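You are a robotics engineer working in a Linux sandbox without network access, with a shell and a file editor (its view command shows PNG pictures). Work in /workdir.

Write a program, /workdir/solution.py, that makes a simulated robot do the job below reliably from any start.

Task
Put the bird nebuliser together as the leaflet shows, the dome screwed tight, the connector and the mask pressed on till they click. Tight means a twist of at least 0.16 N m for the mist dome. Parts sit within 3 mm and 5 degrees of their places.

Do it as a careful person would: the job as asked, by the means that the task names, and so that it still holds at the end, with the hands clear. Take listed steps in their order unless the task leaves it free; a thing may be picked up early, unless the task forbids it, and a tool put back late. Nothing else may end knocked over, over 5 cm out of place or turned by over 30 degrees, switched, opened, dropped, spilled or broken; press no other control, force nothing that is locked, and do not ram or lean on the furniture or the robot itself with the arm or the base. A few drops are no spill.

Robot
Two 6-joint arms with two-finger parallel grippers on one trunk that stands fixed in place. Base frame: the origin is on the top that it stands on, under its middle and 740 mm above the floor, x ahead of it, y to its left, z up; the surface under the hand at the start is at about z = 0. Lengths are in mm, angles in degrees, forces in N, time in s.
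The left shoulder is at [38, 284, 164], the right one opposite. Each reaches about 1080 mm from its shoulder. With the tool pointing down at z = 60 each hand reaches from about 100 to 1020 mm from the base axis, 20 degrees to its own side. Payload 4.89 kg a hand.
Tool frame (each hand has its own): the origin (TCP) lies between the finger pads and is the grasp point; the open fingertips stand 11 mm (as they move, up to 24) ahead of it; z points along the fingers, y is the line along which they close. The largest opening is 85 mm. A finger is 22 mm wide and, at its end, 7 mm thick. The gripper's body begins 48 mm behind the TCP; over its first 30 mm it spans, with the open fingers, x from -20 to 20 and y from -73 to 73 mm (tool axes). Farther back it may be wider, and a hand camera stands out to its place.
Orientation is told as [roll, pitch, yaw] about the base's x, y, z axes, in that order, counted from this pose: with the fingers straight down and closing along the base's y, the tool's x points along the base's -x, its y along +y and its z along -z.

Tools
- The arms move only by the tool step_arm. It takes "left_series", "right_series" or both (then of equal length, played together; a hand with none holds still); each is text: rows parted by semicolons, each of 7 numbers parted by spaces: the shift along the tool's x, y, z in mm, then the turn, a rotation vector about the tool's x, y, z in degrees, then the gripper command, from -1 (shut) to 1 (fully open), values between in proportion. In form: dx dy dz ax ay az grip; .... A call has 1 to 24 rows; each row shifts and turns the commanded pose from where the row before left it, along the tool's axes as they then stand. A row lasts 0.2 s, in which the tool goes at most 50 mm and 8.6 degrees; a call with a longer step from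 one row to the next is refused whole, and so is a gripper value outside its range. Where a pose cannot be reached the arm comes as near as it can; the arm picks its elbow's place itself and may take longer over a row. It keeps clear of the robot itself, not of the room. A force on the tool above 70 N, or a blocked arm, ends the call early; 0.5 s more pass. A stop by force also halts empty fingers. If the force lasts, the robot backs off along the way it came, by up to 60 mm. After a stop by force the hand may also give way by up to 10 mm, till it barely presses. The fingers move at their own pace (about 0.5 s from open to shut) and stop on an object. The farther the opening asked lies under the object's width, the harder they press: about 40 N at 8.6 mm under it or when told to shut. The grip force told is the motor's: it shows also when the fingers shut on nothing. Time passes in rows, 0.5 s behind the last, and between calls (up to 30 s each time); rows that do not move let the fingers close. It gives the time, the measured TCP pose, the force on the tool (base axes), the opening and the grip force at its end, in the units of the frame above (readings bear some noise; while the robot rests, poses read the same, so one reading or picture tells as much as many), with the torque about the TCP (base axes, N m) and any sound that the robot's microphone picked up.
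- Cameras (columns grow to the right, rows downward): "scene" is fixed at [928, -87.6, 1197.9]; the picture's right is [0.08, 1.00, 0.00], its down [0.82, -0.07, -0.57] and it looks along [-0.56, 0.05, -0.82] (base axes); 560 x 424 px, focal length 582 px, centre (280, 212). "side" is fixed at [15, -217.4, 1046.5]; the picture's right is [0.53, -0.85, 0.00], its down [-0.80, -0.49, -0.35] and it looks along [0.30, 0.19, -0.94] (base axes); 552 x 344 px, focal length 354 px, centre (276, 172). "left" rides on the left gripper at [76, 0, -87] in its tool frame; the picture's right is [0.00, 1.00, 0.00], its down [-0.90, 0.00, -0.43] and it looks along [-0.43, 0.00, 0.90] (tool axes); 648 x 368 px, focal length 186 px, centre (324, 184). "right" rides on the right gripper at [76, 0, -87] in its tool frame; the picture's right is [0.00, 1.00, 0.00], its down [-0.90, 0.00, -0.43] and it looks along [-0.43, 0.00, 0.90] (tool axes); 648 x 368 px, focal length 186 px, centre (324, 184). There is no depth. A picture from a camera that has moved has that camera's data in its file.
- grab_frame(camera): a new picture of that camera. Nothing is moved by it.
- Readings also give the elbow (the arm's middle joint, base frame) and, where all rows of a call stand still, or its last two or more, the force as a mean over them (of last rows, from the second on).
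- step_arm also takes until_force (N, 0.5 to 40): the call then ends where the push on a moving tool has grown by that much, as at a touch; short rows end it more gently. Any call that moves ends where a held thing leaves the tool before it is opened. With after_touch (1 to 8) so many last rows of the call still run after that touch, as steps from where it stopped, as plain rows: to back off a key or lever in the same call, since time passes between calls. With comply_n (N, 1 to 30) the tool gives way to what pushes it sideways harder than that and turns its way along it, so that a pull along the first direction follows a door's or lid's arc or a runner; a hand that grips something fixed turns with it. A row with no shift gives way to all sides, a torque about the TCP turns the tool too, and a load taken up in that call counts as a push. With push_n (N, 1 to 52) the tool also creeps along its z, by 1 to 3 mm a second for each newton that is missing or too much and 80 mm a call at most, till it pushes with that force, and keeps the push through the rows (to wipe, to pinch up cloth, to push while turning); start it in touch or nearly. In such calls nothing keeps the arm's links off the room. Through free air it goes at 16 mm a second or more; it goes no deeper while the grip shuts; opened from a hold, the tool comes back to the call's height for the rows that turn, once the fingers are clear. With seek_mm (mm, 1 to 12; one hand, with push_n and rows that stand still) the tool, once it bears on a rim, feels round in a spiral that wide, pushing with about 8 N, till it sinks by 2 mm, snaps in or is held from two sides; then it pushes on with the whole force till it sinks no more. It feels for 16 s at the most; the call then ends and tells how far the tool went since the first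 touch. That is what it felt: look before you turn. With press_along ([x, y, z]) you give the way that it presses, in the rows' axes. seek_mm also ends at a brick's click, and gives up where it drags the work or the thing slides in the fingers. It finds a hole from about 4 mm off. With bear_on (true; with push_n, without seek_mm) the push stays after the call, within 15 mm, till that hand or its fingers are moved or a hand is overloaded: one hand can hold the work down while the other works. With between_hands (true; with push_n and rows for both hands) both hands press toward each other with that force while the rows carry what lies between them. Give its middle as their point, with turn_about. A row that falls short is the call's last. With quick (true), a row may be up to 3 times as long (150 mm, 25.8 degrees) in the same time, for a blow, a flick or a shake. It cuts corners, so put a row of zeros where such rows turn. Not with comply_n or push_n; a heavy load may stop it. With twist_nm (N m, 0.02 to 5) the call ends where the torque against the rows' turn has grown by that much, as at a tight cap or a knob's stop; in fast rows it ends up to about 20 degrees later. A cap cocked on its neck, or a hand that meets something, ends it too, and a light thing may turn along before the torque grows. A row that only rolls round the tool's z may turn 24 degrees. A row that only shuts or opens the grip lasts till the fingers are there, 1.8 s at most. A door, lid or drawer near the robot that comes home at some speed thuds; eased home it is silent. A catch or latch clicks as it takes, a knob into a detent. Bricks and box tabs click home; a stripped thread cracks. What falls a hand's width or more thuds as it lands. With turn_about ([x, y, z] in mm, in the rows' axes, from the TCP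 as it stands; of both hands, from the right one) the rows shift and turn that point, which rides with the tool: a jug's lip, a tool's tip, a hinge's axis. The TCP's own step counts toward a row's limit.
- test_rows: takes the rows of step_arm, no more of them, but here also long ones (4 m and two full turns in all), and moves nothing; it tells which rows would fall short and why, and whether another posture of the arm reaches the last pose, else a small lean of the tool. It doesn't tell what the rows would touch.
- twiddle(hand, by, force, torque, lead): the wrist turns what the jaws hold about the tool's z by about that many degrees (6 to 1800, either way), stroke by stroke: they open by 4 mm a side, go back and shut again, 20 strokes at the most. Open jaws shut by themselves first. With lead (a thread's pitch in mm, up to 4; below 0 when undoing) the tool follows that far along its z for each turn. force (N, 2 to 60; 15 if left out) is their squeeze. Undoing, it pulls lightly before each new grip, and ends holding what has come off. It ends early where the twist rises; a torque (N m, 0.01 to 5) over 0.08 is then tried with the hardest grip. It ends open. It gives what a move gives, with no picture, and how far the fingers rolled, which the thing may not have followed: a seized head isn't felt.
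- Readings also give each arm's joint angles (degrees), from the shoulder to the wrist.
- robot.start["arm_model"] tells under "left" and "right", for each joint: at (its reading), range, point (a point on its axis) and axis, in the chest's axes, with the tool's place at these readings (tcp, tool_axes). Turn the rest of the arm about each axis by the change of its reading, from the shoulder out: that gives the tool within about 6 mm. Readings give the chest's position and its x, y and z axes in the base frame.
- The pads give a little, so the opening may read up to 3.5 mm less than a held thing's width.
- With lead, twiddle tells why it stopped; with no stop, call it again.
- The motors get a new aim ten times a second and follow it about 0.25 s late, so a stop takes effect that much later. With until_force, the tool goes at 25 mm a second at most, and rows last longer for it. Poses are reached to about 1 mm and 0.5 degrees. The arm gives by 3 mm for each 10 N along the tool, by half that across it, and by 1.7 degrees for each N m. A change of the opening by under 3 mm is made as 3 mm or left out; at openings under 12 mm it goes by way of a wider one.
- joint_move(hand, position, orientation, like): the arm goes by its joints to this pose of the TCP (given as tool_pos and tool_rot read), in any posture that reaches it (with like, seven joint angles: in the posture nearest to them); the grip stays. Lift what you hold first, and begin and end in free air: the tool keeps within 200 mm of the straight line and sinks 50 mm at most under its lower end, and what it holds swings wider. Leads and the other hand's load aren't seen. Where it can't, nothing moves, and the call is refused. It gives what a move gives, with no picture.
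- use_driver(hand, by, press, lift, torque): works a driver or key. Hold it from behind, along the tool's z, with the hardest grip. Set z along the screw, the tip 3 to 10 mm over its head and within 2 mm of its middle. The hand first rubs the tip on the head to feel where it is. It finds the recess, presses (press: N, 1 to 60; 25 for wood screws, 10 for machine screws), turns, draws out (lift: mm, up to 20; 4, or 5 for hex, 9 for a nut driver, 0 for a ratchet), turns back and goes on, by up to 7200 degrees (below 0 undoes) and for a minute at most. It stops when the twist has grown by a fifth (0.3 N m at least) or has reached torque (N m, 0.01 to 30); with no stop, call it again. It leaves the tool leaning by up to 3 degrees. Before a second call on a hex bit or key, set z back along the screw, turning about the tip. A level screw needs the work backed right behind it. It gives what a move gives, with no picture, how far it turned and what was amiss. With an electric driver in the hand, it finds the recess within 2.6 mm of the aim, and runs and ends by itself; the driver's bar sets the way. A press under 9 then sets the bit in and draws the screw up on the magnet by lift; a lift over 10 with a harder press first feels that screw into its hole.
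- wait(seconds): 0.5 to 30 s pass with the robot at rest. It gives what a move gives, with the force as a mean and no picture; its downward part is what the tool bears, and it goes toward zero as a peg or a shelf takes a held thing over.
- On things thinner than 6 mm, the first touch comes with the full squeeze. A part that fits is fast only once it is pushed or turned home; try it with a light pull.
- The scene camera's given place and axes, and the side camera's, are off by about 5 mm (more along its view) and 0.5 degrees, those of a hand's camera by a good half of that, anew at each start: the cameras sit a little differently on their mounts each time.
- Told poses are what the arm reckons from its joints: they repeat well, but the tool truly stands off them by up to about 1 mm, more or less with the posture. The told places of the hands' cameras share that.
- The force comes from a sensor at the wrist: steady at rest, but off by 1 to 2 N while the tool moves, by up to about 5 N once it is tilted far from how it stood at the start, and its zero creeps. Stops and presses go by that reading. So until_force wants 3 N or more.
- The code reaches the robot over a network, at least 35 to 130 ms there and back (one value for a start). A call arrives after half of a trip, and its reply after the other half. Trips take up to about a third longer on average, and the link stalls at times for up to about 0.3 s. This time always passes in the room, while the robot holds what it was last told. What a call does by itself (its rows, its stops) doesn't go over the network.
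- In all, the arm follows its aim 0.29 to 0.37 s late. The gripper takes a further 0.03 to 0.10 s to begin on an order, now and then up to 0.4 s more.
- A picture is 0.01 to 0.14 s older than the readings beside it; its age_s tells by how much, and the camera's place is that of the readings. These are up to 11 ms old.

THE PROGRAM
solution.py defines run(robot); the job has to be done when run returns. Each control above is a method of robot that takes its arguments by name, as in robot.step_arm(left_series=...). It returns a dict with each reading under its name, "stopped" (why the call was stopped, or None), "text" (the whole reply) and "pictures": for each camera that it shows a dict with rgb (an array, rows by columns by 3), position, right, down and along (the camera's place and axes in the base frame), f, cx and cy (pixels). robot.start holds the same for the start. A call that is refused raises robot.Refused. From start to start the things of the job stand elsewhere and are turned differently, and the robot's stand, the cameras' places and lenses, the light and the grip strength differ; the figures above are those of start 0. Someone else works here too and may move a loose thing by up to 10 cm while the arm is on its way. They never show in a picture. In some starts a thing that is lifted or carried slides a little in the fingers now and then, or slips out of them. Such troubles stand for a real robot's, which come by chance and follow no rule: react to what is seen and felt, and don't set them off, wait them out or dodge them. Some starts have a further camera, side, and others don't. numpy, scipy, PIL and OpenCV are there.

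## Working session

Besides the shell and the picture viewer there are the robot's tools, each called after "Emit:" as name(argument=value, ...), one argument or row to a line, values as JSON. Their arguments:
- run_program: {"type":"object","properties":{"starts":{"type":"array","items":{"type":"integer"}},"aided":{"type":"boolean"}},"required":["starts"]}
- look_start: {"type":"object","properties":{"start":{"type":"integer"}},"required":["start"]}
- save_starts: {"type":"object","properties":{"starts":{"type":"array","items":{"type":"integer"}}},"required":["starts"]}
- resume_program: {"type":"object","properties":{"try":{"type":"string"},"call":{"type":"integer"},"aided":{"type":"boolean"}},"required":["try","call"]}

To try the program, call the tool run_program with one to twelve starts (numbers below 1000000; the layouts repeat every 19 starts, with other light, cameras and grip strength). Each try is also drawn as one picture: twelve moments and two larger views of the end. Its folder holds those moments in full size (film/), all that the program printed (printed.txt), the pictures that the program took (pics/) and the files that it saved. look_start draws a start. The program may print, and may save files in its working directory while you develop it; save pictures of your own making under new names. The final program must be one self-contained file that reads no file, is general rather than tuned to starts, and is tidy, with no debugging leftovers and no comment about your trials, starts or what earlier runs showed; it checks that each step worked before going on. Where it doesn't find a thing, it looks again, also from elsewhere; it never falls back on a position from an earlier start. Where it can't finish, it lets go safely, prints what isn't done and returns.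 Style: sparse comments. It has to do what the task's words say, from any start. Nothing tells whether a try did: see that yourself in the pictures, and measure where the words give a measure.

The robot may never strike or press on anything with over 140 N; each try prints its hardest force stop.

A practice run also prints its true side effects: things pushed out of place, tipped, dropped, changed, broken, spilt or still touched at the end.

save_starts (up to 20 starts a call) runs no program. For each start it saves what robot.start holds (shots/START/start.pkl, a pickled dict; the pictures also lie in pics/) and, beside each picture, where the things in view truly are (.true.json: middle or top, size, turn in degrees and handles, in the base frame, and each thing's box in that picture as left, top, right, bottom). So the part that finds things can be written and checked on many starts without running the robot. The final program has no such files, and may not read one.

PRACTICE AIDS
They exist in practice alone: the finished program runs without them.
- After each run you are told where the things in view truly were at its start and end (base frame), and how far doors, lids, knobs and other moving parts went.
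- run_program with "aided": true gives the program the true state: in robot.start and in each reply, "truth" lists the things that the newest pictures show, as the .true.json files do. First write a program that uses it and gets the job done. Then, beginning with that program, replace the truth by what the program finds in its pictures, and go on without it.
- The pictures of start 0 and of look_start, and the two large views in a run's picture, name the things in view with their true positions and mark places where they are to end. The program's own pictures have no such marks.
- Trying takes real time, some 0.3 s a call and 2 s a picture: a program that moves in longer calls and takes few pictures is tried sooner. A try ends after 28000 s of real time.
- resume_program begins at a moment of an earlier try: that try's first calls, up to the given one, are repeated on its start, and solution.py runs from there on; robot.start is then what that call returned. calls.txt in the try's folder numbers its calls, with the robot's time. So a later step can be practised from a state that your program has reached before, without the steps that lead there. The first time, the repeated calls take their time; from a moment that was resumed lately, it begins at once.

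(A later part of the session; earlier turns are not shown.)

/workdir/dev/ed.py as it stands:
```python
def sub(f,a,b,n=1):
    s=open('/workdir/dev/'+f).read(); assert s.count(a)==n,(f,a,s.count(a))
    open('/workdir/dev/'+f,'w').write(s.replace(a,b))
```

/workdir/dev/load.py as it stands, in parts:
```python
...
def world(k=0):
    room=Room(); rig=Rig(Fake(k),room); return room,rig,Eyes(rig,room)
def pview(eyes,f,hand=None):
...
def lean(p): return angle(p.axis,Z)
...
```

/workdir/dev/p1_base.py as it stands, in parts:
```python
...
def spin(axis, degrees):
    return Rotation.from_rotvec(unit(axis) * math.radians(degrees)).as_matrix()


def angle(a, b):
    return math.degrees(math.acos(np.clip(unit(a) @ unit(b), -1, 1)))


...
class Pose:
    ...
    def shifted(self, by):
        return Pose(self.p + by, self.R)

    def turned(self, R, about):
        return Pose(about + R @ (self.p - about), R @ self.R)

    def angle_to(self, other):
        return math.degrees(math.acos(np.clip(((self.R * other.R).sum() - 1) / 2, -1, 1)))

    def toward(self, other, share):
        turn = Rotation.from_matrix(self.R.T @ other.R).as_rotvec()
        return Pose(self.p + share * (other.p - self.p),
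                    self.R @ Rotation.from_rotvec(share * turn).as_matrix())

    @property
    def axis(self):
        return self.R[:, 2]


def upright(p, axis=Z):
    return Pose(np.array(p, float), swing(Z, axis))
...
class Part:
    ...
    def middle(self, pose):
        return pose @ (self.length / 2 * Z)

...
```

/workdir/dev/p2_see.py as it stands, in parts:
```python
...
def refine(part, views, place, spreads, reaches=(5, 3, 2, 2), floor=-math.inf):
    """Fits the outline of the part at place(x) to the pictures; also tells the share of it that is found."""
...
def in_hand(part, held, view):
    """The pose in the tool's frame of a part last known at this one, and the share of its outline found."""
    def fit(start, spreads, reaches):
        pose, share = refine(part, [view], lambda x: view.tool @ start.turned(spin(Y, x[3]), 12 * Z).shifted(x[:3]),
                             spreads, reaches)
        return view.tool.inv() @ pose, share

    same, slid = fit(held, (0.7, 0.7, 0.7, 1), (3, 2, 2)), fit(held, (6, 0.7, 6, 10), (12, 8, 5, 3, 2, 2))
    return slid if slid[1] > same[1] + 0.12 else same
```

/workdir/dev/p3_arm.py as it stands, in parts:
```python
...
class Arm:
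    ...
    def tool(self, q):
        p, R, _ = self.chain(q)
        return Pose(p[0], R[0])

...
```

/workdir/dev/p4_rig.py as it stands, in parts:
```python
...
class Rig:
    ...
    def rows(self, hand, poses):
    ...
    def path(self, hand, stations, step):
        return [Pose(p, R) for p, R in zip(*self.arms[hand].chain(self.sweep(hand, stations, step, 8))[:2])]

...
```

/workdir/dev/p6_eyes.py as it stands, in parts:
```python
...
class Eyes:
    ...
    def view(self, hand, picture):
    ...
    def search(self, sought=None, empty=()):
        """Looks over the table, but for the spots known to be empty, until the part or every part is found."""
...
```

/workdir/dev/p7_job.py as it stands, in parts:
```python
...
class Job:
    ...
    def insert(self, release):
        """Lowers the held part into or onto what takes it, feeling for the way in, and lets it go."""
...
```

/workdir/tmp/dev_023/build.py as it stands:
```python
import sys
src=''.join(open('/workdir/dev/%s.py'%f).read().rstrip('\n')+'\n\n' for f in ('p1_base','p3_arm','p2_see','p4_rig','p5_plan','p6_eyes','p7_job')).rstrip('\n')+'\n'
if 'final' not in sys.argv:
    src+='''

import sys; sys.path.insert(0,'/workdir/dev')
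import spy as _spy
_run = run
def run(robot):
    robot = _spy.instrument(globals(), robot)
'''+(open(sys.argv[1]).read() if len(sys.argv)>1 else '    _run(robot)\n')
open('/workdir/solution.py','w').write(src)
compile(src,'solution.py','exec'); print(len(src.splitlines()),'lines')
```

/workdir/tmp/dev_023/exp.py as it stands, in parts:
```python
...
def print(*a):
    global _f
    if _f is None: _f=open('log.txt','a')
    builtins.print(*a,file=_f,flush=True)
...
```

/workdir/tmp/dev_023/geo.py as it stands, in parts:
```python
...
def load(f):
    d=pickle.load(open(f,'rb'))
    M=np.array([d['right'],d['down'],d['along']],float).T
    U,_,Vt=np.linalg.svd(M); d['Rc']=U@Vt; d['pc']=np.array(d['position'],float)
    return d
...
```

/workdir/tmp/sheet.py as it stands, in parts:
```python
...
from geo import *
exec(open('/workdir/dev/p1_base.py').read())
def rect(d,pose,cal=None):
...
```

```bash
cd /workdir && cat > tmp/t1.py <<'E'
exec(open('/workdir/dev/load.py').read())
import re
room,rig,eyes=world(); rows=[]
for d in sorted(glob.glob('/workdir/runs/02[0-8]_*')):
    if not os.path.exists(d+'/log.txt'): continue
    pic=None
    for l in open(d+'/log.txt'):
        m=re.search(r'pic (v\d+)',l)
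        if m: pic=m.group(1)
        if 'in_hand' in l and 'TRUE' in l:
            try: v=pview(eyes,'%s/%s.pkl'%(d,pic))
            except Exception as e: continue
            if not v.hold: continue
            part,held=v.hold; t=v.truth[part.name]
            def fit(sp,re_):
                pose,share=refine(part,[v],lambda x:v.tool@held.turned(spin(Y,x[3]),12*Z).shifted(x[:3]),sp,re_); return pose,share
            a,b=fit((.7,.7,.7,1),(3,2,2)),fit((6,.7,6,10),(12,8,5,3,2,2))
            c=np.array(t['centre'])
            rows.append((d[-11:],pic,part.name[-4:],t['tilt'],a[1],lean(a[0]),np.linalg.norm((part.middle(a[0])-c)[:2]),b[1],lean(b[0]),np.linalg.norm((part.middle(b[0])-c)[:2]),angle(a[0].axis,b[0].axis)))
pickle.dump(rows,open('/workdir/tmp/inhand.pkl','wb')); print(len(rows))
for r in rows:
    if r[3]<90 and (abs(r[3]-r[5])>2.5 or abs(r[3]-r[8])>2.5 or r[7]-r[4]>0.04): print('%s %s %s true %2.0f | same %.2f lean %4.1f off %4.1f | slid %.2f lean %4.1f off %4.1f | %.1f'%r)
E
python3 tmp/t1.py | cut -c1-140 | head -90
```

```text
225
/020_start1 v027 ffle true  0 | same 1.00 lean  0.7 off  1.1 | slid 1.00 lean  2.6 off  1.0 | 1.8
/022_start0 v027 ffle true  0 | same 0.89 lean  0.2 off  0.5 | slid 1.00 lean  9.9 off  2.1 | 9.8
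/022_start3 v037 dome true  1 | same 0.80 lean  1.8 off  2.0 | slid 0.88 lean  3.3 off  3.5 | 1.6
/022_start4 v031 ffle true  0 | same 0.66 lean  0.4 off  0.7 | slid 0.80 lean  5.5 off  1.1 | 5.2
/022_start4 v037 dome true  0 | same 0.72 lean  0.3 off  0.4 | slid 0.88 lean  0.6 off  2.0 | 0.4
/022_start5 v039 ctor true  1 | same 0.56 lean  0.6 off  0.7 | slid 0.85 lean  8.2 off  1.1 | 7.7
/022_start5 v040 ctor true  3 | same 0.76 lean  0.3 off  5.4 | slid 0.83 lean  5.0 off  2.2 | 4.7
/022_start5 v041 ctor true  2 | same 0.76 lean  0.3 off  4.9 | slid 0.83 lean  4.9 off  1.6 | 4.6
/022_start6 v027 ffle true  0 | same 0.95 lean  0.3 off  0.8 | slid 1.00 lean  6.7 off  1.5 | 6.5
023_start10 v055 ctor true  8 | same 0.27 lean  0.1 off  7.3 | slid 0.80 lean  7.5 off  0.9 | 7.5
023_start11 v030 ffle true  0 | same 1.00 lean  0.4 off  0.4 | slid 1.00 lean  2.8 off  0.5 | 2.4
023_start11 v040 dome true  0 | same 0.67 lean  0.1 off  1.5 | slid 0.91 lean  3.3 off  2.5 | 3.2
023_start11 v041 dome true  3 | same 0.88 lean  0.3 off  2.6 | slid 0.88 lean  0.5 off  2.6 | 0.2
023_start13 v027 ffle true  2 | same 0.94 lean  0.3 off  1.0 | slid 1.00 lean  2.3 off  1.8 | 2.2
023_start13 v058 mask true  0 | same 0.16 lean  0.4 off  1.7 | slid 1.00 lean  0.5 off  1.3 | 0.9
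023_start14 v050 ctor true  0 | same 0.83 lean  0.2 off  0.6 | slid 1.00 lean  3.6 off  3.2 | 3.6
023_start14 v051 ctor true  3 | same 1.00 lean  0.2 off  3.4 | slid 1.00 lean  0.6 off  3.8 | 0.4
023_start15 v041 dome true  1 | same 0.77 lean  0.1 off  1.0 | slid 0.88 lean  1.4 off  2.7 | 1.4
/023_start2 v027 ffle true  0 | same 0.94 lean  0.5 off  0.3 | slid 0.97 lean  4.4 off  0.7 | 4.0
/023_start4 v027 ffle true  1 | same 0.67 lean  0.1 off  1.3 | slid 0.84 lean  9.9 off  1.7 | 9.8
/023_start4 v028 ffle true 10 | same 0.97 lean  0.2 off  1.6 | slid 0.95 lean  2.1 off  1.7 | 1.9
/023_start4 v034 dome true  0 | same 0.68 lean  1.1 off  1.5 | slid 0.86 lean  0.1 off  1.9 | 1.2
/023_start6 v057 ctor true  0 | same 0.96 lean  1.1 off  0.9 | slid 0.96 lean  2.7 off  2.3 | 1.7
/023_start7 v027 ffle true  0 | same 0.89 lean  0.3 off  0.4 | slid 0.92 lean  3.2 off  0.4 | 2.9
/023_start7 v048 ctor true  0 | same 0.98 lean  0.8 off  0.3 | slid 1.00 lean  2.6 off  1.6 | 1.8
/023_start8 v047 ctor true  0 | same 0.91 lean  0.1 off  0.9 | slid 0.98 lean  3.0 off  2.2 | 2.9
/023_start8 v053 mask true  3 | same 0.07 lean  0.2 off  0.9 | slid 0.92 lean  0.1 off  1.8 | 0.2
/023_start8 v054 mask true  3 | same 0.94 lean  0.1 off  2.2 | slid 0.94 lean  0.1 off  2.2 | 0.1
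026_start40 v030 ffle true  0 | same 0.84 lean  0.2 off  0.3 | slid 0.86 lean  9.3 off  0.9 | 9.1
026_start41 v063 ctor true  0 | same 1.00 lean  1.1 off  0.3 | slid 1.00 lean  3.8 off  1.8 | 2.7
026_start42 v032  cup true  0 | same 0.89 lean  0.3 off  1.2 | slid 1.00 lean  0.8 off  0.6 | 1.1
026_start42 v038 ffle true  0 | same 0.97 lean  1.0 off  1.1 | slid 0.94 lean  7.4 off  1.2 | 6.5
026_start42 v078 ctor true  4 | same 0.82 lean  0.8 off  0.4 | slid 0.86 lean  4.6 off  0.3 | 3.8
026_start43 v036 dome true  3 | same 0.45 lean  0.7 off  1.3 | slid 0.80 lean  2.5 off  0.2 | 1.9
026_start43 v046 ctor true  2 | same 0.65 lean  0.2 off  4.1 | slid 0.92 lean  1.5 off  0.3 | 1.7
026_start44 v094 ffle true  0 | same 0.71 lean  0.5 off  1.4 | slid 0.94 lean  1.1 off  1.4 | 1.6
026_start45 v027 ffle true  1 | same 0.79 lean  0.5 off  0.4 | slid 0.92 lean 10.3 off  1.3 | 9.9
026_start45 v028 ffle true 10 | same 0.73 lean  0.2 off  0.5 | slid 0.78 lean  2.1 off  1.1 | 2.2
026_start46 v043 ffle true  0 | same 0.66 lean  0.2 off  0.3 | slid 0.72 lean  5.3 off  1.1 | 5.2
026_start47 v055  cup true  0 | same 0.88 lean  0.4 off  1.4 | slid 0.84 lean  8.2 off  3.7 | 8.4
026_start48 v035 ffle true  0 | same 0.93 lean  1.0 off  0.5 | slid 0.95 lean  3.4 off  0.6 | 2.4
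026_start55 v051 ffle true  1 | same 0.95 lean  0.4 off  0.9 | slid 0.94 lean  6.4 off  1.5 | 6.2
028_start60 v071 mask true  1 | same 0.56 lean  0.6 off  0.9 | slid 0.79 lean  2.3 off  1.7 | 2.9
028_start61 v071 ffle true  1 | same 0.79 lean  0.4 off  0.6 | slid 0.81 lean  6.9 off  1.4 | 6.6
028_start62 v068 dome true  0 | same 0.74 lean  0.7 off  0.5 | slid 0.89 lean  1.4 off  1.9 | 0.6
028_start63 v077 ffle true  0 | same 0.84 lean  0.4 off  0.8 | slid 0.84 lean  8.5 off  1.2 | 8.1
028_start63 v087 dome true  1 | same 0.66 lean  0.4 off  0.6 | slid 0.84 lean  0.5 off  0.9 | 0.1
028_start63 v093 ctor true  0 | same 0.85 lean  0.5 off  0.9 | slid 0.85 lean  3.3 off  1.8 | 2.8
028_start64 v051 ffle true  0 | same 0.94 lean  0.5 off  0.1 | slid 1.00 lean  1.6 off  0.1 | 1.1
028_start68 v273 ffle true  0 | same 0.69 lean  0.6 off  1.2 | slid 0.76 lean  4.1 off  0.9 | 3.6
028_start68 v283 dome true  1 | same 0.70 lean  1.3 off  1.3 | slid 0.83 lean  2.0 off  1.2 | 0.6
028_start69 v065 ffle true  0 | same 0.97 lean  0.9 off  0.2 | slid 0.97 lean  2.8 off  0.2 | 1.9
028_start69 v093 ctor true  4 | same 0.85 lean  1.4 off  0.3 | slid 0.95 lean  5.8 off  1.4 | 4.3
028_start71 v059 ffle true  0 | same 1.00 lean  1.0 off  0.8 | slid 1.00 lean  3.4 off  1.0 | 2.4
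028_start71 v089 ctor true  7 | same 0.88 lean  0.9 off  2.2 | slid 0.98 lean  6.6 off  1.0 | 5.7
```

```bash
cd /workdir && cat > tmp/t.py <<'E'
import sys; sys.path.insert(0,'/workdir/dev')
from ed import sub
sub('p2_see.py','''    same, slid = fit(held, (0.7, 0.7, 0.7, 1), (3, 2, 2)), fit(held, (6, 0.7, 6, 10), (12, 8, 5, 3, 2, 2))
    return slid if slid[1] > same[1] + 0.12 else same''','''    # A squat part's outline tells little about its lean.
    same = fit((0.7, 0.7, 0.7, 1), (3, 2, 2))
    slid = fit((6, 0.7, 6, 10 if part.length > 2 * part.radius - 1 else 2.5), (12, 8, 5, 3, 2, 2))
    return slid if slid[1] > same[1] + 0.09 else same''')
sub('p2_see.py','''    def fit(start, spreads, reaches):
        pose, share = refine(part, [view], lambda x: view.tool @ start.turned(''','''    def fit(spreads, reaches):
        pose, share = refine(part, [view], lambda x: view.tool @ held.turned(''')
sub('p2_see.py','10 if part.length > 2 * part.radius - 1 else 2.5','2.5 if part.squat else 10')
sub('p1_base.py','''    @property
    def focus(self):''','''    @property
    def squat(self):
        return self.length < 1.8 * self.radius

    @property
    def focus(self):''')
E
python3 tmp/t.py; grep -n "2 \* part.radius" dev/p*.py; sed -i 's/fit((6,.7,6,10)/fit((6,.7,6,2.5 if part.squat else 10)/' tmp/t1.py; python3 tmp/t1.py | grep -E "ffle| cup" | cut -c1-140
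```

```text
dev/p2_see.py:323:    shares = areas * (depths / view.f) ** 2 / (2 * part.radius * part.length)
dev/p5_plan.py:132:        return (0, 10, 25)[:2 + (part.length < 2 * part.radius)] + part.rests[1:]
/022_start0 v027 ffle true  0 | same 0.89 lean  0.2 off  0.5 | slid 1.00 lean  2.4 off  0.5 | 2.3
/022_start4 v031 ffle true  0 | same 0.66 lean  0.4 off  0.7 | slid 0.75 lean  2.1 off  0.4 | 1.8
023_start13 v027 ffle true  2 | same 0.94 lean  0.3 off  1.0 | slid 1.00 lean  1.4 off  1.9 | 1.3
/023_start2 v027 ffle true  0 | same 0.94 lean  0.5 off  0.3 | slid 1.00 lean  2.3 off  0.8 | 1.8
/023_start4 v027 ffle true  1 | same 0.67 lean  0.1 off  1.3 | slid 0.74 lean  2.3 off  1.1 | 2.1
/023_start4 v028 ffle true 10 | same 0.97 lean  0.2 off  1.6 | slid 0.97 lean  0.8 off  1.6 | 0.7
026_start42 v032  cup true  0 | same 0.89 lean  0.3 off  1.2 | slid 1.00 lean  0.3 off  0.6 | 0.6
026_start44 v094 ffle true  0 | same 0.71 lean  0.5 off  1.4 | slid 0.91 lean  0.4 off  1.5 | 0.1
026_start45 v027 ffle true  1 | same 0.79 lean  0.5 off  0.4 | slid 0.90 lean  4.0 off  0.6 | 3.5
026_start45 v028 ffle true 10 | same 0.73 lean  0.2 off  0.5 | slid 0.78 lean  1.0 off  1.2 | 1.1
028_start61 v071 ffle true  1 | same 0.79 lean  0.4 off  0.6 | slid 0.92 lean  1.8 off  1.4 | 1.4
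028_start63 v077 ffle true  0 | same 0.84 lean  0.4 off  0.8 | slid 0.90 lean  2.4 off  0.8 | 1.9
028_start64 v051 ffle true  0 | same 0.94 lean  0.5 off  0.1 | slid 1.00 lean  1.4 off  0.1 | 1.0
028_start68 v273 ffle true  0 | same 0.69 lean  0.6 off  1.2 | slid 0.74 lean  1.0 off  0.8 | 0.5
```

```bash
cd /workdir && sed -i 's/\[:2 + (part.length < 2 \* part.radius)\]/[:2 + part.squat]/' dev/p5_plan.py && (python3 dev/mc.py base > tmp/mc_base.txt & python3 dev/mc.py drop 3 > tmp/mc_drop.txt; wait); grep -E "NO GRIP|LOOP|NOWAY|\*" tmp/mc_base.txt tmp/mc_drop.txt | cut -c1-220; grep -c "S " tmp/mc_base.txt; grep "S " tmp/mc_base.txt | cut -c1-170; python3 dev/build.py tmp/mischief.py
```

```text
tmp/mc_drop.txt:0 ffle [237.  -8.  14.] lean 126 dir 65 gap 15 NO GRIP
tmp/mc_drop.txt:15 ffle [311. -23.  14.] lean 126 dir -179 gap 1 NO GRIP
tmp/mc_drop.txt:15 dome [232.  31.  28.] lean 122 dir -93 gap 6 NO GRIP
17
0 dome [127. -14.  29.] lean 90 dir 129  rS w57 s16 t5/5 v136 2.2s | rD w57 s16 t50/40 v83 0.6s
2 dome [ 289. -146.   29.] lean 90 dir -132  rS w57 s16 t15/65 v39 1.5s | rD w57 s16 t0/0 v43 0.4s
3 dome [ 136. -177.   29.] lean 90 dir 0  rS w22 s16 t55/35 v57 0.4s | lD w57 s16 t0/0 v43 0.6s
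4 ctor [235.  -1.  15.] lean 90 dir 52  lS w30 s8 t23/60 v40 2.1s | rD w30 s16 t0/0 v39 0.6s
6 dome [ 337. -311.   29.] lean 90 dir 178  rS w57 s16 t5/5 v60 1.1s | rD w57 s16 t45/45 v88 0.6s
8 dome [434.  14.  29.] lean 90 dir 70  lS w22 s16 t45/45 v66 0.7s | rD w57 s16 t0/0 v43 0.5s
8 ctor [434. 174.  15.] lean 90 dir 173  lS w30 s16 t15/65 v39 2.0s | lD w30 s16 t0/0 v39 0.5s
9 dome [  79. -130.   29.] lean 90 dir -123  rS w57 s16 t5/5 v60 1.6s | rD w57 s16 t50/40 v83 0.7s
10 dome [ 322. -186.   29.] lean 90 dir -163  rS w57 s16 t15/65 v39 1.9s | lD w57 s16 t0/0 v43 0.5s
11 dome [83. 96. 29.] lean 90 dir 111  rS w57 s16 t5/5 v127 1.4s | rD w57 s16 t50/40 v83 0.5s
11 ctor [204. 298.  15.] lean 90 dir -179  lS w30 s16 t35/35 v90 1.0s | lD w30 s16 t50/40 v77 0.7s
12 dome [229.   9.  29.] lean 90 dir -27  lS w22 s16 t35/55 v75 2.4s | rD w57 s16 t0/0 v43 0.6s
12 ctor [179. 357.  15.] lean 90 dir -164  lS w30 s16 t55/55 v110 0.9s | lD w30 s16 t50/40 v77 0.2s
13 dome [  86. -150.   29.] lean 90 dir -99  rS w57 s16 t5/5 v60 2.0s | lD w57 s16 t45/45 v88 0.6s
14 ctor [151. 270.  15.] lean 90 dir 36  lS w56 s8 t20/0 v90 1.7s | lD w30 s16 t40/50 v87 0.5s
15 ctor [261. 245.  15.] lean 90 dir 101  lS w30 s16 t5/5 v59 1.0s | lD w30 s16 t45/45 v82 0.4s
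17 ctor [169. 232.  15.] lean 90 dir 63  lS w30 s16 t25/25 v80 1.1s | lD w30 s16 t60/30 v67 1.1s
1706 lines
```

Emit:
run_program(
  starts=[72,73,74,75,76,77,78,79,80,81,82,83],
  aided=true,
)

```text
start 72: the program ran to its end; ended at 754 s after 502 calls; force stops 0; side effects: none; picture: runs/029_start72/film.png
truly, at the start (base frame, mm): medicine cup middle [345.0, 277.0, 16.0], turned -101.0 degrees; mist baffle middle [216.0, -140.0, 13.0], turned -129.0 degrees; mist dome middle [415.0, -67.0, 29.0], turned -85.0 degrees; ribbed connector middle [261.0, 245.0, 15.0], turned 101.0 degrees; beak mask middle [433.0, 49.0, 30.0], turned -76.0 degrees; leaflet middle [619.0, 47.0, 133.0], turned -97.0 degrees
truly, at the end (base frame, mm): medicine cup middle [328.0, 60.0, 66.0], turned -56.0 degrees; mist baffle middle [328.0, 60.0, 88.0], turned -115.0 degrees; mist dome middle [328.0, 60.0, 91.0], turned -135.0 degrees; ribbed connector middle [328.0, 60.0, 140.0], turned 128.0 degrees; beak mask middle [329.0, 61.0, 182.0], turned 99.0 degrees
!!! turned  cup 90
!!! turned mask 76
!!! turned mask 170
Trying again: the medicine cup is not where it was.
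The medicine cup is in place.
The mist baffle is in place.
The mist dome is in place.
The ribbed connector is in place.
Trying again: the beak mask is not where it was.
The beak mask is in place.

start 73: the program ran to its end; ended at 724 s after 508 calls; force stops 0; side effects: none; picture: runs/029_start73/film.png
truly, at the start (base frame, mm): medicine cup middle [284.0, -97.0, 16.0], turned 90.0 degrees; mist baffle middle [109.0, -48.0, 13.0], turned -110.0 degrees; mist dome middle [264.0, -190.0, 29.0], turned 107.0 degrees; ribbed connector middle [253.0, 389.0, 15.0], turned 14.0 degrees; beak mask middle [317.0, -314.0, 30.0], turned 52.0 degrees; leaflet middle [470.0, 31.0, 133.0], turned -91.0 degrees; leaflet middle [848.0, 10.0, 133.0], turned 90.0 degrees
truly, at the end (base frame, mm): medicine cup middle [228.0, 11.0, 66.0], turned 74.0 degrees; mist baffle middle [228.0, 10.0, 88.0], turned 15.0 degrees; mist dome middle [228.0, 10.0, 91.0], turned 13.0 degrees; ribbed connector middle [228.0, 10.0, 140.0], turned 142.0 degrees; beak mask middle [228.0, 10.0, 181.0], turned 111.0 degrees
!!! turned  cup 90
!!! turned  cup 170
!!! turned ffle 105
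Trying again: stopped in row 4 (right hand): the held thing left the tool.
The medicine cup is in place.
The mist baffle is in place.
Trying again: stopped in row 4 (right hand): the held thing left the tool.
The mist dome is in place.
The ribbed connector is in place.
The beak mask is in place.

start 74: the program ran to its end; ended at 623 s after 400 calls; force stops 0; side effects: none; picture: runs/029_start74/film.png
truly, at the start (base frame, mm): medicine cup middle [91.0, 189.0, 16.0], turned -76.0 degrees; mist baffle middle [85.0, 48.0, 13.0], turned -57.0 degrees; mist dome middle [166.0, -158.0, 29.0], turned 26.0 degrees; ribbed connector middle [169.0, 232.0, 15.0], turned 63.0 degrees; beak mask middle [308.0, -91.0, 30.0], turned -61.0 degrees; leaflet middle [471.0, 61.0, 133.0], turned -90.0 degrees; leaflet middle [848.0, 10.0, 133.0], turned 90.0 degrees
truly, at the end (base frame, mm): medicine cup middle [228.0, 10.0, 66.0], turned -178.0 degrees; mist baffle middle [228.0, 10.0, 88.0], turned 33.0 degrees; mist dome middle [228.0, 10.0, 91.0], turned -134.0 degrees; ribbed connector middle [228.0, 10.0, 140.0], turned 123.0 degrees; beak mask middle [228.0, 10.0, 181.0], turned -79.0 degrees
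!!! turned ctor 175
!!! turned mask 76
no move mask 170
The medicine cup is in place.
The mist baffle is in place.
The mist dome is in place.
The ribbed connector is in place.
The beak mask is in place.

start 75: the program ran to its end; ended at 839 s after 605 calls; force stops 0; side effects: none; picture: runs/029_start75/film.png
truly, at the start (base frame, mm): medicine cup middle [227.0, 122.0, 16.0], turned 32.0 degrees; mist baffle middle [440.0, -41.0, 13.0], turned 124.0 degrees; mist dome middle [167.0, -50.0, 29.0], turned -155.0 degrees; ribbed connector middle [421.0, 269.0, 15.0], turned -81.0 degrees; beak mask middle [369.0, -339.0, 30.0], turned -109.0 degrees; leaflet middle [619.0, 8.0, 133.0], turned -97.0 degrees
truly, at the end (base frame, mm): medicine cup middle [327.0, -40.0, 66.0], turned -11.0 degrees; mist baffle middle [328.0, -40.0, 88.0], turned -5.0 degrees; mist dome middle [328.0, -40.0, 91.0], turned -29.0 degrees; ribbed connector middle [328.0, -40.0, 140.0], turned 141.0 degrees; beak mask middle [328.0, -40.0, 181.0], turned 55.0 degrees
!!! turned ffle 105
!!! turned ffle 175
!!! turned  cup 90
mischief trouble stopped in row 1 (right hand): the held thing left the tool
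!!! turned mask 76
The medicine cup is in place.
The mist baffle is in place.
Trying again: the mist dome has shifted in the fingers.
The mist dome is in place.
The ribbed connector is in place.
The beak mask is in place.

start 76: the program ran to its end; ended at 764 s after 520 calls; force stops 0; side effects: none; picture: runs/029_start76/film.png
truly, at the start (base frame, mm): medicine cup middle [428.0, 89.0, 16.0], turned 155.0 degrees; mist baffle middle [244.0, -172.0, 13.0], turned 22.0 degrees; mist dome middle [127.0, -14.0, 29.0], turned 129.0 degrees; ribbed connector middle [307.0, 281.0, 15.0], turned 25.0 degrees; beak mask middle [410.0, -330.0, 30.0], turned -117.0 degrees; leaflet middle [582.0, -63.0, 133.0], turned -91.0 degrees
truly, at the end (base frame, mm): medicine cup middle [328.0, -39.0, 66.0], turned -177.0 degrees; mist baffle middle [327.0, -40.0, 88.0], turned 36.0 degrees; mist dome middle [328.0, -40.0, 91.0], turned -157.0 degrees; ribbed connector middle [328.0, -40.0, 140.0], turned 135.0 degrees; beak mask middle [328.0, -40.0, 181.0], turned 86.0 degrees
!!! turned  cup 90
!!! turned mask 76
!!! turned mask 170
The medicine cup is in place.
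The mist baffle is in place.
The mist dome is in place.
The ribbed connector is in place.
Trying again: the beak mask is not where it was.
Trying again: the beak mask is not where it was.
The beak mask is in place.

start 77: the program ran to its end; ended at 719 s after 451 calls; force stops 0; side effects: none; picture: runs/029_start77/film.png
truly, at the start (base frame, mm): medicine cup middle [324.0, 234.0, 16.0], turned -136.0 degrees; mist baffle middle [230.0, -64.0, 13.0], turned 15.0 degrees; mist dome middle [384.0, -37.0, 29.0], turned 74.0 degrees; ribbed connector middle [194.0, 265.0, 15.0], turned -16.0 degrees; beak mask middle [263.0, -156.0, 30.0], turned 125.0 degrees; leaflet middle [541.0, 139.0, 133.0], turned -92.0 degrees
truly, at the end (base frame, mm): medicine cup middle [328.0, 60.0, 66.0], turned -13.0 degrees; mist baffle middle [328.0, 60.0, 88.0], turned 89.0 degrees; mist dome middle [328.0, 60.0, 91.0], turned -32.0 degrees; ribbed connector middle [328.0, 60.0, 140.0], turned 130.0 degrees; beak mask middle [328.0, 60.0, 181.0], turned 142.0 degrees
!!! turned  cup 90
!!! turned  cup 170
!!! turned ffle 105
The medicine cup is in place.
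The mist baffle is in place.
The mist dome is in place.
The ribbed connector is in place.
The beak mask is in place.

start 78: the program ran to its end; ended at 612 s after 415 calls; force stops 0; side effects: none; picture: runs/029_start78/film.png
truly, at the start (base frame, mm): medicine cup middle [381.0, 181.0, 16.0], turned -77.0 degrees; mist baffle middle [357.0, -265.0, 13.0], turned 141.0 degrees; mist dome middle [289.0, -146.0, 29.0], turned -132.0 degrees; ribbed connector middle [408.0, 338.0, 15.0], turned -108.0 degrees; beak mask middle [411.0, -114.0, 30.0], turned 99.0 degrees; leaflet middle [574.0, -130.0, 133.0], turned -91.0 degrees; leaflet middle [948.0, -40.0, 133.0], turned 90.0 degrees
truly, at the end (base frame, mm): medicine cup middle [328.0, -40.0, 66.0], turned -100.0 degrees; mist baffle middle [327.0, -40.0, 88.0], turned -173.0 degrees; mist dome middle [328.0, -40.0, 91.0], turned -47.0 degrees; ribbed connector middle [328.0, -40.0, 140.0], turned 166.0 degrees; beak mask middle [328.0, -40.0, 181.0], turned 163.0 degrees
!!! turned ctor 175
!!! turned mask 76
no move mask 170
The medicine cup is in place.
The mist baffle is in place.
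The mist dome is in place.
Trying again: stopped in row 11 (left hand): the held thing left the tool.
The ribbed connector is in place.
The beak mask is in place.

start 79: the program ran to its end; ended at 1032 s after 709 calls; force stops 0; side effects: none; picture: runs/029_start79/film.png
truly, at the start (base frame, mm): medicine cup middle [338.0, 280.0, 16.0], turned 89.0 degrees; mist baffle middle [294.0, -146.0, 13.0], turned 107.0 degrees; mist dome middle [136.0, -177.0, 29.0], turned 0.0 degrees; ribbed connector middle [261.0, 308.0, 15.0], turned -6.0 degrees; beak mask middle [147.0, -263.0, 30.0], turned 76.0 degrees; leaflet middle [507.0, -44.0, 133.0], turned -76.0 degrees
truly, at the end (base frame, mm): medicine cup middle [278.0, 60.0, 66.0], turned -148.0 degrees; mist baffle middle [278.0, 61.0, 88.0], turned -15.0 degrees; mist dome middle [278.0, 60.0, 91.0], turned -130.0 degrees; ribbed connector middle [278.0, 60.0, 140.0], turned 140.0 degrees; beak mask middle [278.0, 60.0, 181.0], turned -115.0 degrees
!!! turned ffle 105
!!! turned ffle 175
!!! turned  cup 90
!!! turned mask 76
The medicine cup is in place.
Trying again: the mist baffle is not where it was.
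Trying again: the mist baffle is not where it was.
Trying again: the mist baffle is not where it was.
Trying again: the mist baffle is not where it was.
Trying again: the mist baffle is not where it was.
The mist baffle is in place.
The mist dome is in place.
The ribbed connector is in place.
The beak mask is in place.

start 80: the program ran to its end; ended at 621 s after 392 calls; force stops 1, the hardest at 102 N; side effects: none; picture: runs/029_start80/film.png
truly, at the start (base frame, mm): medicine cup middle [310.0, 183.0, 16.0], turned -20.0 degrees; mist baffle middle [392.0, -67.0, 13.0], turned -26.0 degrees; mist dome middle [352.0, -227.0, 29.0], turned 54.0 degrees; ribbed connector middle [235.0, -1.0, 15.0], turned 52.0 degrees; beak mask middle [180.0, -109.0, 30.0], turned 59.0 degrees; leaflet middle [608.0, -49.0, 133.0], turned -70.0 degrees; leaflet middle [948.0, 10.0, 133.0], turned 90.0 degrees
truly, at the end (base frame, mm): medicine cup middle [328.0, 10.0, 66.0], turned 89.0 degrees; mist baffle middle [327.0, 11.0, 88.0], turned -101.0 degrees; mist dome middle [328.0, 10.0, 91.0], turned -139.0 degrees; ribbed connector middle [328.0, 10.0, 140.0], turned 125.0 degrees; beak mask middle [328.0, 10.0, 181.0], turned -160.0 degrees
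!!! turned  cup 90
!!! turned mask 76
no move mask 170
The medicine cup is in place.
The mist baffle is in place.
Trying again: stopped in row 6 (right hand): the force on the tool passed its limit at 102 N (the readings are from after the stop).
Trying again: stopped in row 5 (right hand): the held thing left the tool.
The mist dome is in place.
The ribbed connector is in place.
The beak mask is in place.

start 81: the program ran to its end; ended at 744 s after 491 calls; force stops 0; side effects: none; picture: runs/029_start81/film.png
truly, at the start (base frame, mm): medicine cup middle [397.0, 253.0, 16.0], turned 137.0 degrees; mist baffle middle [250.0, -187.0, 13.0], turned 76.0 degrees; mist dome middle [426.0, -227.0, 29.0], turned -179.0 degrees; ribbed connector middle [298.0, 266.0, 15.0], turned -132.0 degrees; beak mask middle [300.0, -23.0, 30.0], turned 98.0 degrees; leaflet middle [610.0, 123.0, 133.0], turned -97.0 degrees
truly, at the end (base frame, mm): medicine cup middle [328.0, 60.0, 66.0], turned 49.0 degrees; mist baffle middle [328.0, 60.0, 88.0], turned 175.0 degrees; mist dome middle [328.0, 60.0, 91.0], turned -130.0 degrees; ribbed connector middle [328.0, 60.0, 140.0], turned 155.0 degrees; beak mask middle [328.0, 60.0, 181.0], turned -15.0 degrees
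!!! turned  cup 90
!!! turned  cup 170
!!! turned ffle 105
Trying again: the medicine cup is not where it was.
The medicine cup is in place.
Trying again: stopped in row 5 (right hand): the held thing left the tool.
The mist baffle is in place.
The mist dome is in place.
The ribbed connector is in place.
The beak mask is in place.

start 82: the program ran to its end; ended at 570 s after 398 calls; force stops 0; side effects: none; picture: runs/029_start82/film.png
truly, at the start (base frame, mm): medicine cup middle [187.0, 284.0, 16.0], turned 142.0 degrees; mist baffle middle [340.0, -192.0, 13.0], turned -72.0 degrees; mist dome middle [337.0, -311.0, 29.0], turned 178.0 degrees; ribbed connector middle [114.0, 133.0, 15.0], turned -38.0 degrees; beak mask middle [175.0, -196.0, 30.0], turned 36.0 degrees; leaflet middle [520.0, 18.0, 133.0], turned -89.0 degrees; leaflet middle [848.0, 10.0, 133.0], turned 90.0 degrees
truly, at the end (base frame, mm): medicine cup middle [228.0, 10.0, 66.0], turned -38.0 degrees; mist baffle middle [227.0, 10.0, 88.0], turned -42.0 degrees; mist dome middle [228.0, 10.0, 91.0], turned -138.0 degrees; ribbed connector middle [228.0, 10.0, 140.0], turned 90.0 degrees; beak mask middle [228.0, 10.0, 181.0], turned -168.0 degrees
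mischief trouble the ribbed connector is not where it was
no move ctor 175
!!! turned mask 76
no move mask 170
The medicine cup is in place.
The mist baffle is in place.
The mist dome is in place.
The ribbed connector is in place.
The beak mask is in place.

start 83: the program ran to its end; ended at 785 s after 525 calls; force stops 0; side effects: none; picture: runs/029_start83/film.png
truly, at the start (base frame, mm): medicine cup middle [340.0, 220.0, 16.0], turned 156.0 degrees; mist baffle middle [286.0, 133.0, 13.0], turned -69.0 degrees; mist dome middle [380.0, -147.0, 29.0], turned -167.0 degrees; ribbed connector middle [219.0, 128.0, 15.0], turned 58.0 degrees; beak mask middle [165.0, -223.0, 30.0], turned 66.0 degrees; leaflet middle [545.0, -73.0, 133.0], turned -91.0 degrees
truly, at the end (base frame, mm): medicine cup middle [278.0, -40.0, 66.0], turned -23.0 degrees; mist baffle middle [278.0, -40.0, 88.0], turned 137.0 degrees; mist dome middle [278.0, -40.0, 91.0], turned -153.0 degrees; ribbed connector middle [278.0, -40.0, 140.0], turned 125.0 degrees; beak mask middle [278.0, -40.0, 181.0], turned 175.0 degrees
mischief trouble the mist baffle is not where it was
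mischief trouble the mist baffle is not where it was
!!! turned ffle 105
!!! turned ffle 175
!!! turned  cup 90
!!! turned mask 76
The medicine cup is in place.
The mist baffle is in place.
The mist dome is in place.
The ribbed connector is in place.
The beak mask is in place.
```

```bash
cd /workdir && n=$(grep -n -m1 "102 N" runs/029_start80/log.txt | cut -d: -f1); sed -n "$((n-24)),$((n+22))p" runs/029_start80/log.txt | cut -c1-250
```

```text
#221 pic v043 right
#223 t288 step r  [350.4, -231.5, 135.2] [-0.3, -21.8, 90.1] F [-0.6, 0.8, -0.4] w 84.8 0.1  
#225 pic v044 right
    identify t dome 0.88 [ 351.63 -227.75   28.37] lean 90.4 dir 53 TRUE [352.0, -227.0, 29.0] tilt 90 yaw 54.0 z [0.0, 57.0] (2.8s)
#227 t296 step r  [375.4, -195.7, 69.3] [-0.5, 50.1, 53.0] F [-0.9, 2.4, -1.3] w 72.8 0.0  
    reach_for right seats True w 57 score 8.5 grasp [ 350.06 -229.85   34.04] [-0.46 -0.61 -0.64] release [323.38   5.2   88.23] [ 0.46  0.46 -0.76] (5.7s)
#230 pic v045 right
    follow t dome 0.89 shift [-0.03 -0.32  0.  ] [ 351.59 -228.07   28.37] lean 90.4 dir 54 TRUE [352.0, -227.0, 29.0] tilt 90 yaw 54.0 z [0.0, 57.0]
#231 t298 step r  [370.3, -202.3, 63.4] [-0.4, 50.0, 53.0] F [-0.2, 1.9, -1.3] w 72.8 0.1  
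#232 t301 step r {'until_force': 6} [349.6, -229.8, 34.1] [0.4, 50.1, 54.1] F [-0.5, 1.8, -0.9] w 72.8 0.2  
#234 pic v046 right
    follow t dome 0.79 shift [-0.16 -0.31  0.  ] [ 351.43 -228.38   28.37] lean 90.4 dir 54 TRUE [352.0, -227.0, 29.0] tilt 90 yaw 54.0 z [0.0, 57.0]
#235 t304 step r  [349.7, -229.7, 34.4] [0.3, 50.2, 54.1] F [-0.52, 1.84, -0.96] w 56.8 48.8  
#236 t305 step r  [349.2, -230.0, 89.3] [0.4, 50.2, 54.2] F [-1.1, 2.0, -2.6] w 56.8 48.7  
#238 t310 step r  [322.6, 4.8, 151.1] [-0.2, -40.4, 45.1] F [1.1, 1.5, 0.4] w 56.8 48.7  
#240 pic v047 right
    in_hand t dome moved [-0.47 -1.37 -0.22] turn 0.2 share 0.83 -> [327.62   8.44 153.74] lean 0.2 dir 88 TRUE [327.0, 9.0, 154.0] tilt 0 yaw -135.0 z [117.0, 191.0] (0.1s)
#242 t312 step r  [321.7, 5.2, 142.1] [-0.2, -40.3, 45.1] F [0.8, 1.5, 0.9] w 56.8 48.4  
    level 107.8 (0.0s)
#243 t316 step r {'until_force': 5} [323.8, 5.6, 98.9] [-1.0, -40.7, 45.5] F [4.0, 4.2, 0.4] w 56.8 48.3 UF 
    level 64.7 (0.0s)
#244 t318 step r {'until_force': 8} [323.8, 5.7, 98.9] [-1.0, -40.7, 45.4] F [3.3, 1.1, 1.1] w 56.8 48.1 UF 
#245 t335 step r {'push_n': 12, 'seek_mm': 4} [323.9, 5.8, 98.6] [0.1, -40.6, 42.0] F [1.38, 2.06, 7.11] w 56.8 47.2  {'the right tool went since the first touch': [0.1, 0.1, -0.3]}
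    level 64.3 (0.0s)
#246 t337 step r  [323.7, 5.6, 110.7] [0.1, -39.3, 42.1] F [-2.1, -0.4, 26.8] w 56.0 45.3 stopped in row 6 (right hand): the force on the tool passed its limit at 102 N (the readings are from after the stop); the commanded pose is now the measured on
>>> Trying again: stopped in row 6 (right hand): the force on the tool passed its limit at 102 N (the readings are from after the stop). [399s]
#248 t338 step r  [325.2, 6.7, 207.9] [0.2, -38.6, 41.8] F [0.5, 1.2, 0.4] w 0.0 39.2 stopped in row 5 (right hand): the held thing left the tool; the commanded pose is now the measured one {'stops so far': '1, the hardest at 102 N'}
>>> Trying again: stopped in row 5 (right hand): the held thing left the tool. [401s]
#249 t340 step r  [325.0, 6.9, 207.5] [0.3, -38.5, 41.7] F [0.45, 1.12, 0.32] w 73.6 0.1  {'stops so far': '1, the hardest at 102 N'}
#250 t342 step r  [299.9, -16.5, 250.9] [0.3, -38.6, 41.7] F [0.9, 1.2, 0.2] w 73.6 0.0  {'stops so far': '1, the hardest at 102 N'}
#251 t343 step r  [299.9, -16.5, 250.9] [0.3, -38.5, 41.7] F [0.72, 1.28, 0.25] w 85.2 0.0  {'stops so far': '1, the hardest at 102 N'}
#253 t344 step r  [324.8, 8.2, 205.2] [-0.2, -22.2, 30.2] F [-0.7, 0.7, 0.4] w 85.2 0.1  {'stops so far': '1, the hardest at 102 N'}
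#254 t346 wait r {'seconds': 0.5} [324.7, 8.2, 205.4] [-0.1, -22.2, 30.2] F [-0.63, 0.86, 0.63] w 85.2 0.1  {'stops so far': '1, the hardest at 102 N'}
#255 pic v048 right
#257 t349 step r  [326.1, 101.3, 151.6] [0.1, 40.0, 90.1] F [-0.2, 1.7, -1.0] w 85.2 0.0  {'stops so far': '1, the hardest at 102 N'}
#258 t350 wait r {'seconds': 0.5} [326.1, 101.2, 151.4] [0.1, 40.0, 90.0] F [-0.25, 1.6, -1.12] w 85.2 0.1  {'stops so far': '1, the hardest at 102 N'}
#259 pic v049 right
    identify t dome 0.81 [327.97   9.09  99.03] lean 0.9 dir -111 TRUE [328.0, 10.0, 99.0] tilt 0 yaw -150.0 z [62.0, 136.0] (7.2s)
#261 t359 step r  [327.8, 9.7, 180.9] [0.0, 0.1, 120.0] F [-0.5, 0.7, -0.7] w 75.2 0.1  {'stops so far': '1, the hardest at 102 N'}
#262 t363 step r {'until_force': 8} [327.8, 9.2, 99.6] [0.0, 0.2, 119.9] F [-0.7, 0.8, -0.6] w 75.2 0.0  {'stops so far': '1, the hardest at 102 N'}
#263 t436 twid r {'by': 1440, 'force': 20, 'torque': 0.35, 'lead': 3.0} [328.2, 9.8, 92.3] [0.2, -0.3, -6.7] F [-0.66, 0.93, -0.61] w 70.8 0.1 the twist at the wrist rose to the torque asked for {'stops so far': '1, the hardest at 102 N', 'fingers ro
#264 t440 step r  [327.0, 8.8, 92.0] [0.0, -0.2, 120.1] F [-0.8, 0.9, -0.6] w 75.6 0.0  {'stops so far': '1, the hardest at 102 N'}
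#265 t452 twid r {'by': 1440, 'force': 20, 'torque': 0.35, 'lead': 3.0} [328.1, 10.6, 93.3] [0.0, -0.2, 117.3] F [-1.18, 1.23, -0.63] w 70.0 0.0 the twist at the wrist rose to the torque asked for {'stops so far': '1, the hardest at 102 N', 'fingers 
#266 t454 step r  [328.4, 9.5, 148.5] [0.0, -0.2, 117.3] F [-0.7, 0.5, -0.6] w 75.2 0.1  {'stops so far': '1, the hardest at 102 N'}
#267 t455 step r  [328.4, 9.4, 148.5] [0.0, -0.2, 117.3] F [-0.79, 0.28, -0.7] w 85.2 0.2  {'stops so far': '1, the hardest at 102 N'}
#269 t457 step r  [326.1, 4.6, 180.5] [0.0, -29.9, 90.2] F [-0.4, 0.8, 0.2] w 85.2 0.1  {'stops so far': '1, the hardest at 102 N'}
#270 t458 wait r {'seconds': 0.5} [326.1, 4.8, 180.5] [0.1, -29.9, 90.2] F [-0.21, 0.69, 0.22] w 85.2 0.0  {'stops so far': '1, the hardest at 102 N'}
```

```bash
cd /workdir && for k in 72 76 79 81 83; do grep -B3 "not where it was" runs/029_start$k/log.txt | grep -E "pic|follow" | cut -c1-200 | sed "s/^/$k /" | head -10; done
```

```text
72     follow ne cup 0.00 shift [0. 0. 0.] [381.29 323.04  19.  ] lean 90.0 dir -0
72 #410 pic v073 right
72     follow k mask 0.31 shift [-0.35  0.35  0.  ] [ 361.12 -222.77   28.65] lean 180.0 dir 86
76     follow k mask 0.29 shift [0.59 0.42 0.  ] [ 366.43 -343.44   28.65] lean 180.0 dir 90 TRUE [366.0, -345.0, 30.0] tilt 180 yaw -128.0 z [0.0, 59.0]
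76     follow k mask 0.26 shift [ 0.12  0.03 -0.  ] [ 366.16 -343.34   28.65] lean 180.0 dir 90 TRUE [366.0, -345.0, 30.0] tilt 180 yaw -128.0 z [0.0, 59.0]
79     follow baffle 0.36 shift [-0.05 -0.08  0.  ] [ 299.48 -149.6    14.46] lean 126.0 dir 154 TRUE [299.0, -149.0, 14.0] tilt 127 yaw 139.0 z [-11.0, 39.0]
79     follow baffle 0.17 shift [0.42 0.12 0.  ] [ 299.73 -148.83   14.46] lean 126.0 dir 154 TRUE [299.0, -149.0, 14.0] tilt 127 yaw 139.0 z [-11.0, 39.0]
79     follow baffle 0.20 shift [0.13 0.06 0.  ] [ 299.62 -149.06   14.46] lean 126.0 dir 154 TRUE [299.0, -149.0, 14.0] tilt 127 yaw 139.0 z [-11.0, 39.0]
79     follow baffle 0.20 shift [0.26 0.4  0.  ] [ 299.42 -148.51   14.46] lean 126.0 dir 153 TRUE [299.0, -149.0, 14.0] tilt 127 yaw 139.0 z [-11.0, 39.0]
79     follow baffle 0.24 shift [0.5  0.04 0.  ] [ 299.48 -149.18   14.46] lean 126.0 dir 152 TRUE [299.0, -149.0, 14.0] tilt 127 yaw 139.0 z [-11.0, 39.0]
81     follow ne cup 0.06 shift [0.26 0.13 0.  ] [420.7  361.76  16.  ] lean 180.0 dir 90
83     follow baffle 0.43 shift [-0.42 -0.1   0.  ] [282.91 131.24  12.15] lean 0.0 dir 0 TRUE [286.0, 133.0, 13.0] tilt 0 yaw -69.0 z [0.0, 25.0]
83     follow baffle 0.23 shift [-1.01 -0.82  0.  ] [282.79 131.    12.15] lean 0.0 dir 0 TRUE [286.0, 133.0, 13.0] tilt 0 yaw -69.0 z [0.0, 25.0]
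```

```bash
cd /workdir && cat > tmp/t1.py <<'E'
import glob,re,os,collections
out=collections.defaultdict(list)
for d in sorted(glob.glob('/workdir/runs/02[3-9]_*')):
    if not os.path.exists(d+'/log.txt'): continue
    part=None; seq=[]
    for l in open(d+'/log.txt'):
        m=re.match(r'\s+in_hand (.{6})',l)
        if m or l.startswith('>>>'):
            if len(seq)>1: out[part].append((d[-11:],seq[1:]))
            seq=[]
            if m: part=m.group(1)
        m=re.match(r'\s+level (\S+)',l)
        if m: seq.append(m.group(1))
        if 'seek_mm' in l: seq.append('S')
for p,L in out.items():
    fin=sorted(float([s for s in q if s!='S'][-1]) for _,q in L); print(p,len(L),'final levels: min %.1f q10 %.1f med %.1f q90 %.1f'%(fin[0],fin[len(fin)//10],fin[len(fin)//2],fin[len(fin)*9//10]),fin[-6:])
    print('   ',[(d,' '.join(q)) for d,q in L if 'S' in q])
E
python3 tmp/t1.py
```

```text
ne cup 46 final levels: min 48.9 q10 49.4 med 49.8 q90 50.5 [50.4, 50.5, 50.6, 50.6, 50.8, 55.9]
    [('023_start13', '62.6 62.2 S 49.7'), ('/023_start2', '62.8 62.5 S 49.8')]
baffle 61 final levels: min 71.5 q10 74.0 med 74.6 q90 81.3 [81.4, 81.5, 81.8, 81.9, 82.4, 82.9]
    [('026_start44', '81.6 81.5 S'), ('026_start44', '81.4 S 80.9'), ('026_start44', '81.0 S 80.8'), ('026_start44', '82.8 S 82.9'), ('026_start44', '82.2 S 82.4'), ('026_start44', '82.0 81.9 S 81.8'), ('026_start44', '81.4 S 81.2'), ('026_start44', '81.0 S 80.9'), ('026_start44', '80.8 S 80.6'), ('026_start44', '81.4 81.5 S 81.4'), ('026_start44', '80.8 S 80.7'), ('026_start44', '80.7 S 80.5'), ('026_start44', '81.7 S 81.9'), ('026_start44', '81.5 S 81.3'), ('026_start44', '81.1 S 80.9'), ('026_start44', '80.7 80.3 S 80.2'), ('026_start44', '80.2 80.1 S 80.0'), ('026_start44', '80.3 S 80.0')]
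t dome 43 final levels: min 61.1 q10 61.7 med 62.3 q90 63.2 [63.1, 63.2, 63.3, 64.3, 64.7, 78.0]
    [('/023_start7', '76.8 76.6 S 78.0'), ('/023_start7', '75.9 64.7 S'), ('029_start80', '64.7 S 64.3')]
nector 58 final levels: min 111.3 q10 115.8 med 118.8 q90 121.8 [121.8, 121.9, 122.0, 122.0, 122.0, 122.8]
    [('023_start10', '121.7 119.3 S 115.9'), ('023_start11', '123.0 118.7 S 111.3'), ('023_start12', '122.9 120.5 S 115.8'), ('023_start13', '122.0 121.3 S 116.3'), ('023_start13', '121.6 121.1 S 115.8'), ('023_start14', '120.8 117.4 S 116.1'), ('023_start14', '122.4 119.7 S 116.1'), ('023_start14', '122.3 122.1 S 116.8'), ('023_start14', '119.2 119.1 S 113.6'), ('023_start15', '121.8 119.2 S 115.6'), ('/023_start2', '119.8 116.7 S 115.7'), ('/023_start6', '122.8 122.1 S 116.8'), ('/023_start6', '123.3 119.8 S 116.7'), ('/023_start6', '122.6 122.5 S 117.3'), ('/023_start6', '122.2 121.6 S 116.5'), ('/023_start6', '122.2 121.2 S 116.4'), ('/023_start6', '121.3 120.8 S 115.5'), ('/023_start7', '123.0 119.7 S 116.7'), ('/023_start7', '125.1 121.1 S 116.8'), ('/023_start7', '122.7 121.5 S 117.0'), ('/023_start7', '122.4 118.3 S 115.9'), ('/023_start8', '119.8 116.8 S 115.8'), ('/023_start9', '121.3 121.1 S 116.8'), ('/023_start9', '123.1 119.6 S 116.7'), ('/023_start9', '125.4 119.4 S 116.3'), ('/023_start9', '122.1 120.7 S 116.3'), ('/023_start9', '121.9 119.0 S 116.2'), ('/023_start9', '121.9 118.9 S 115.9')]
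k mask 35 final levels: min 149.2 q10 152.7 med 153.3 q90 154.3 [153.9, 154.2, 154.3, 154.3, 154.6, 154.6]
    [('/023_start8', '169.1 168.9 S 154.3')]
```

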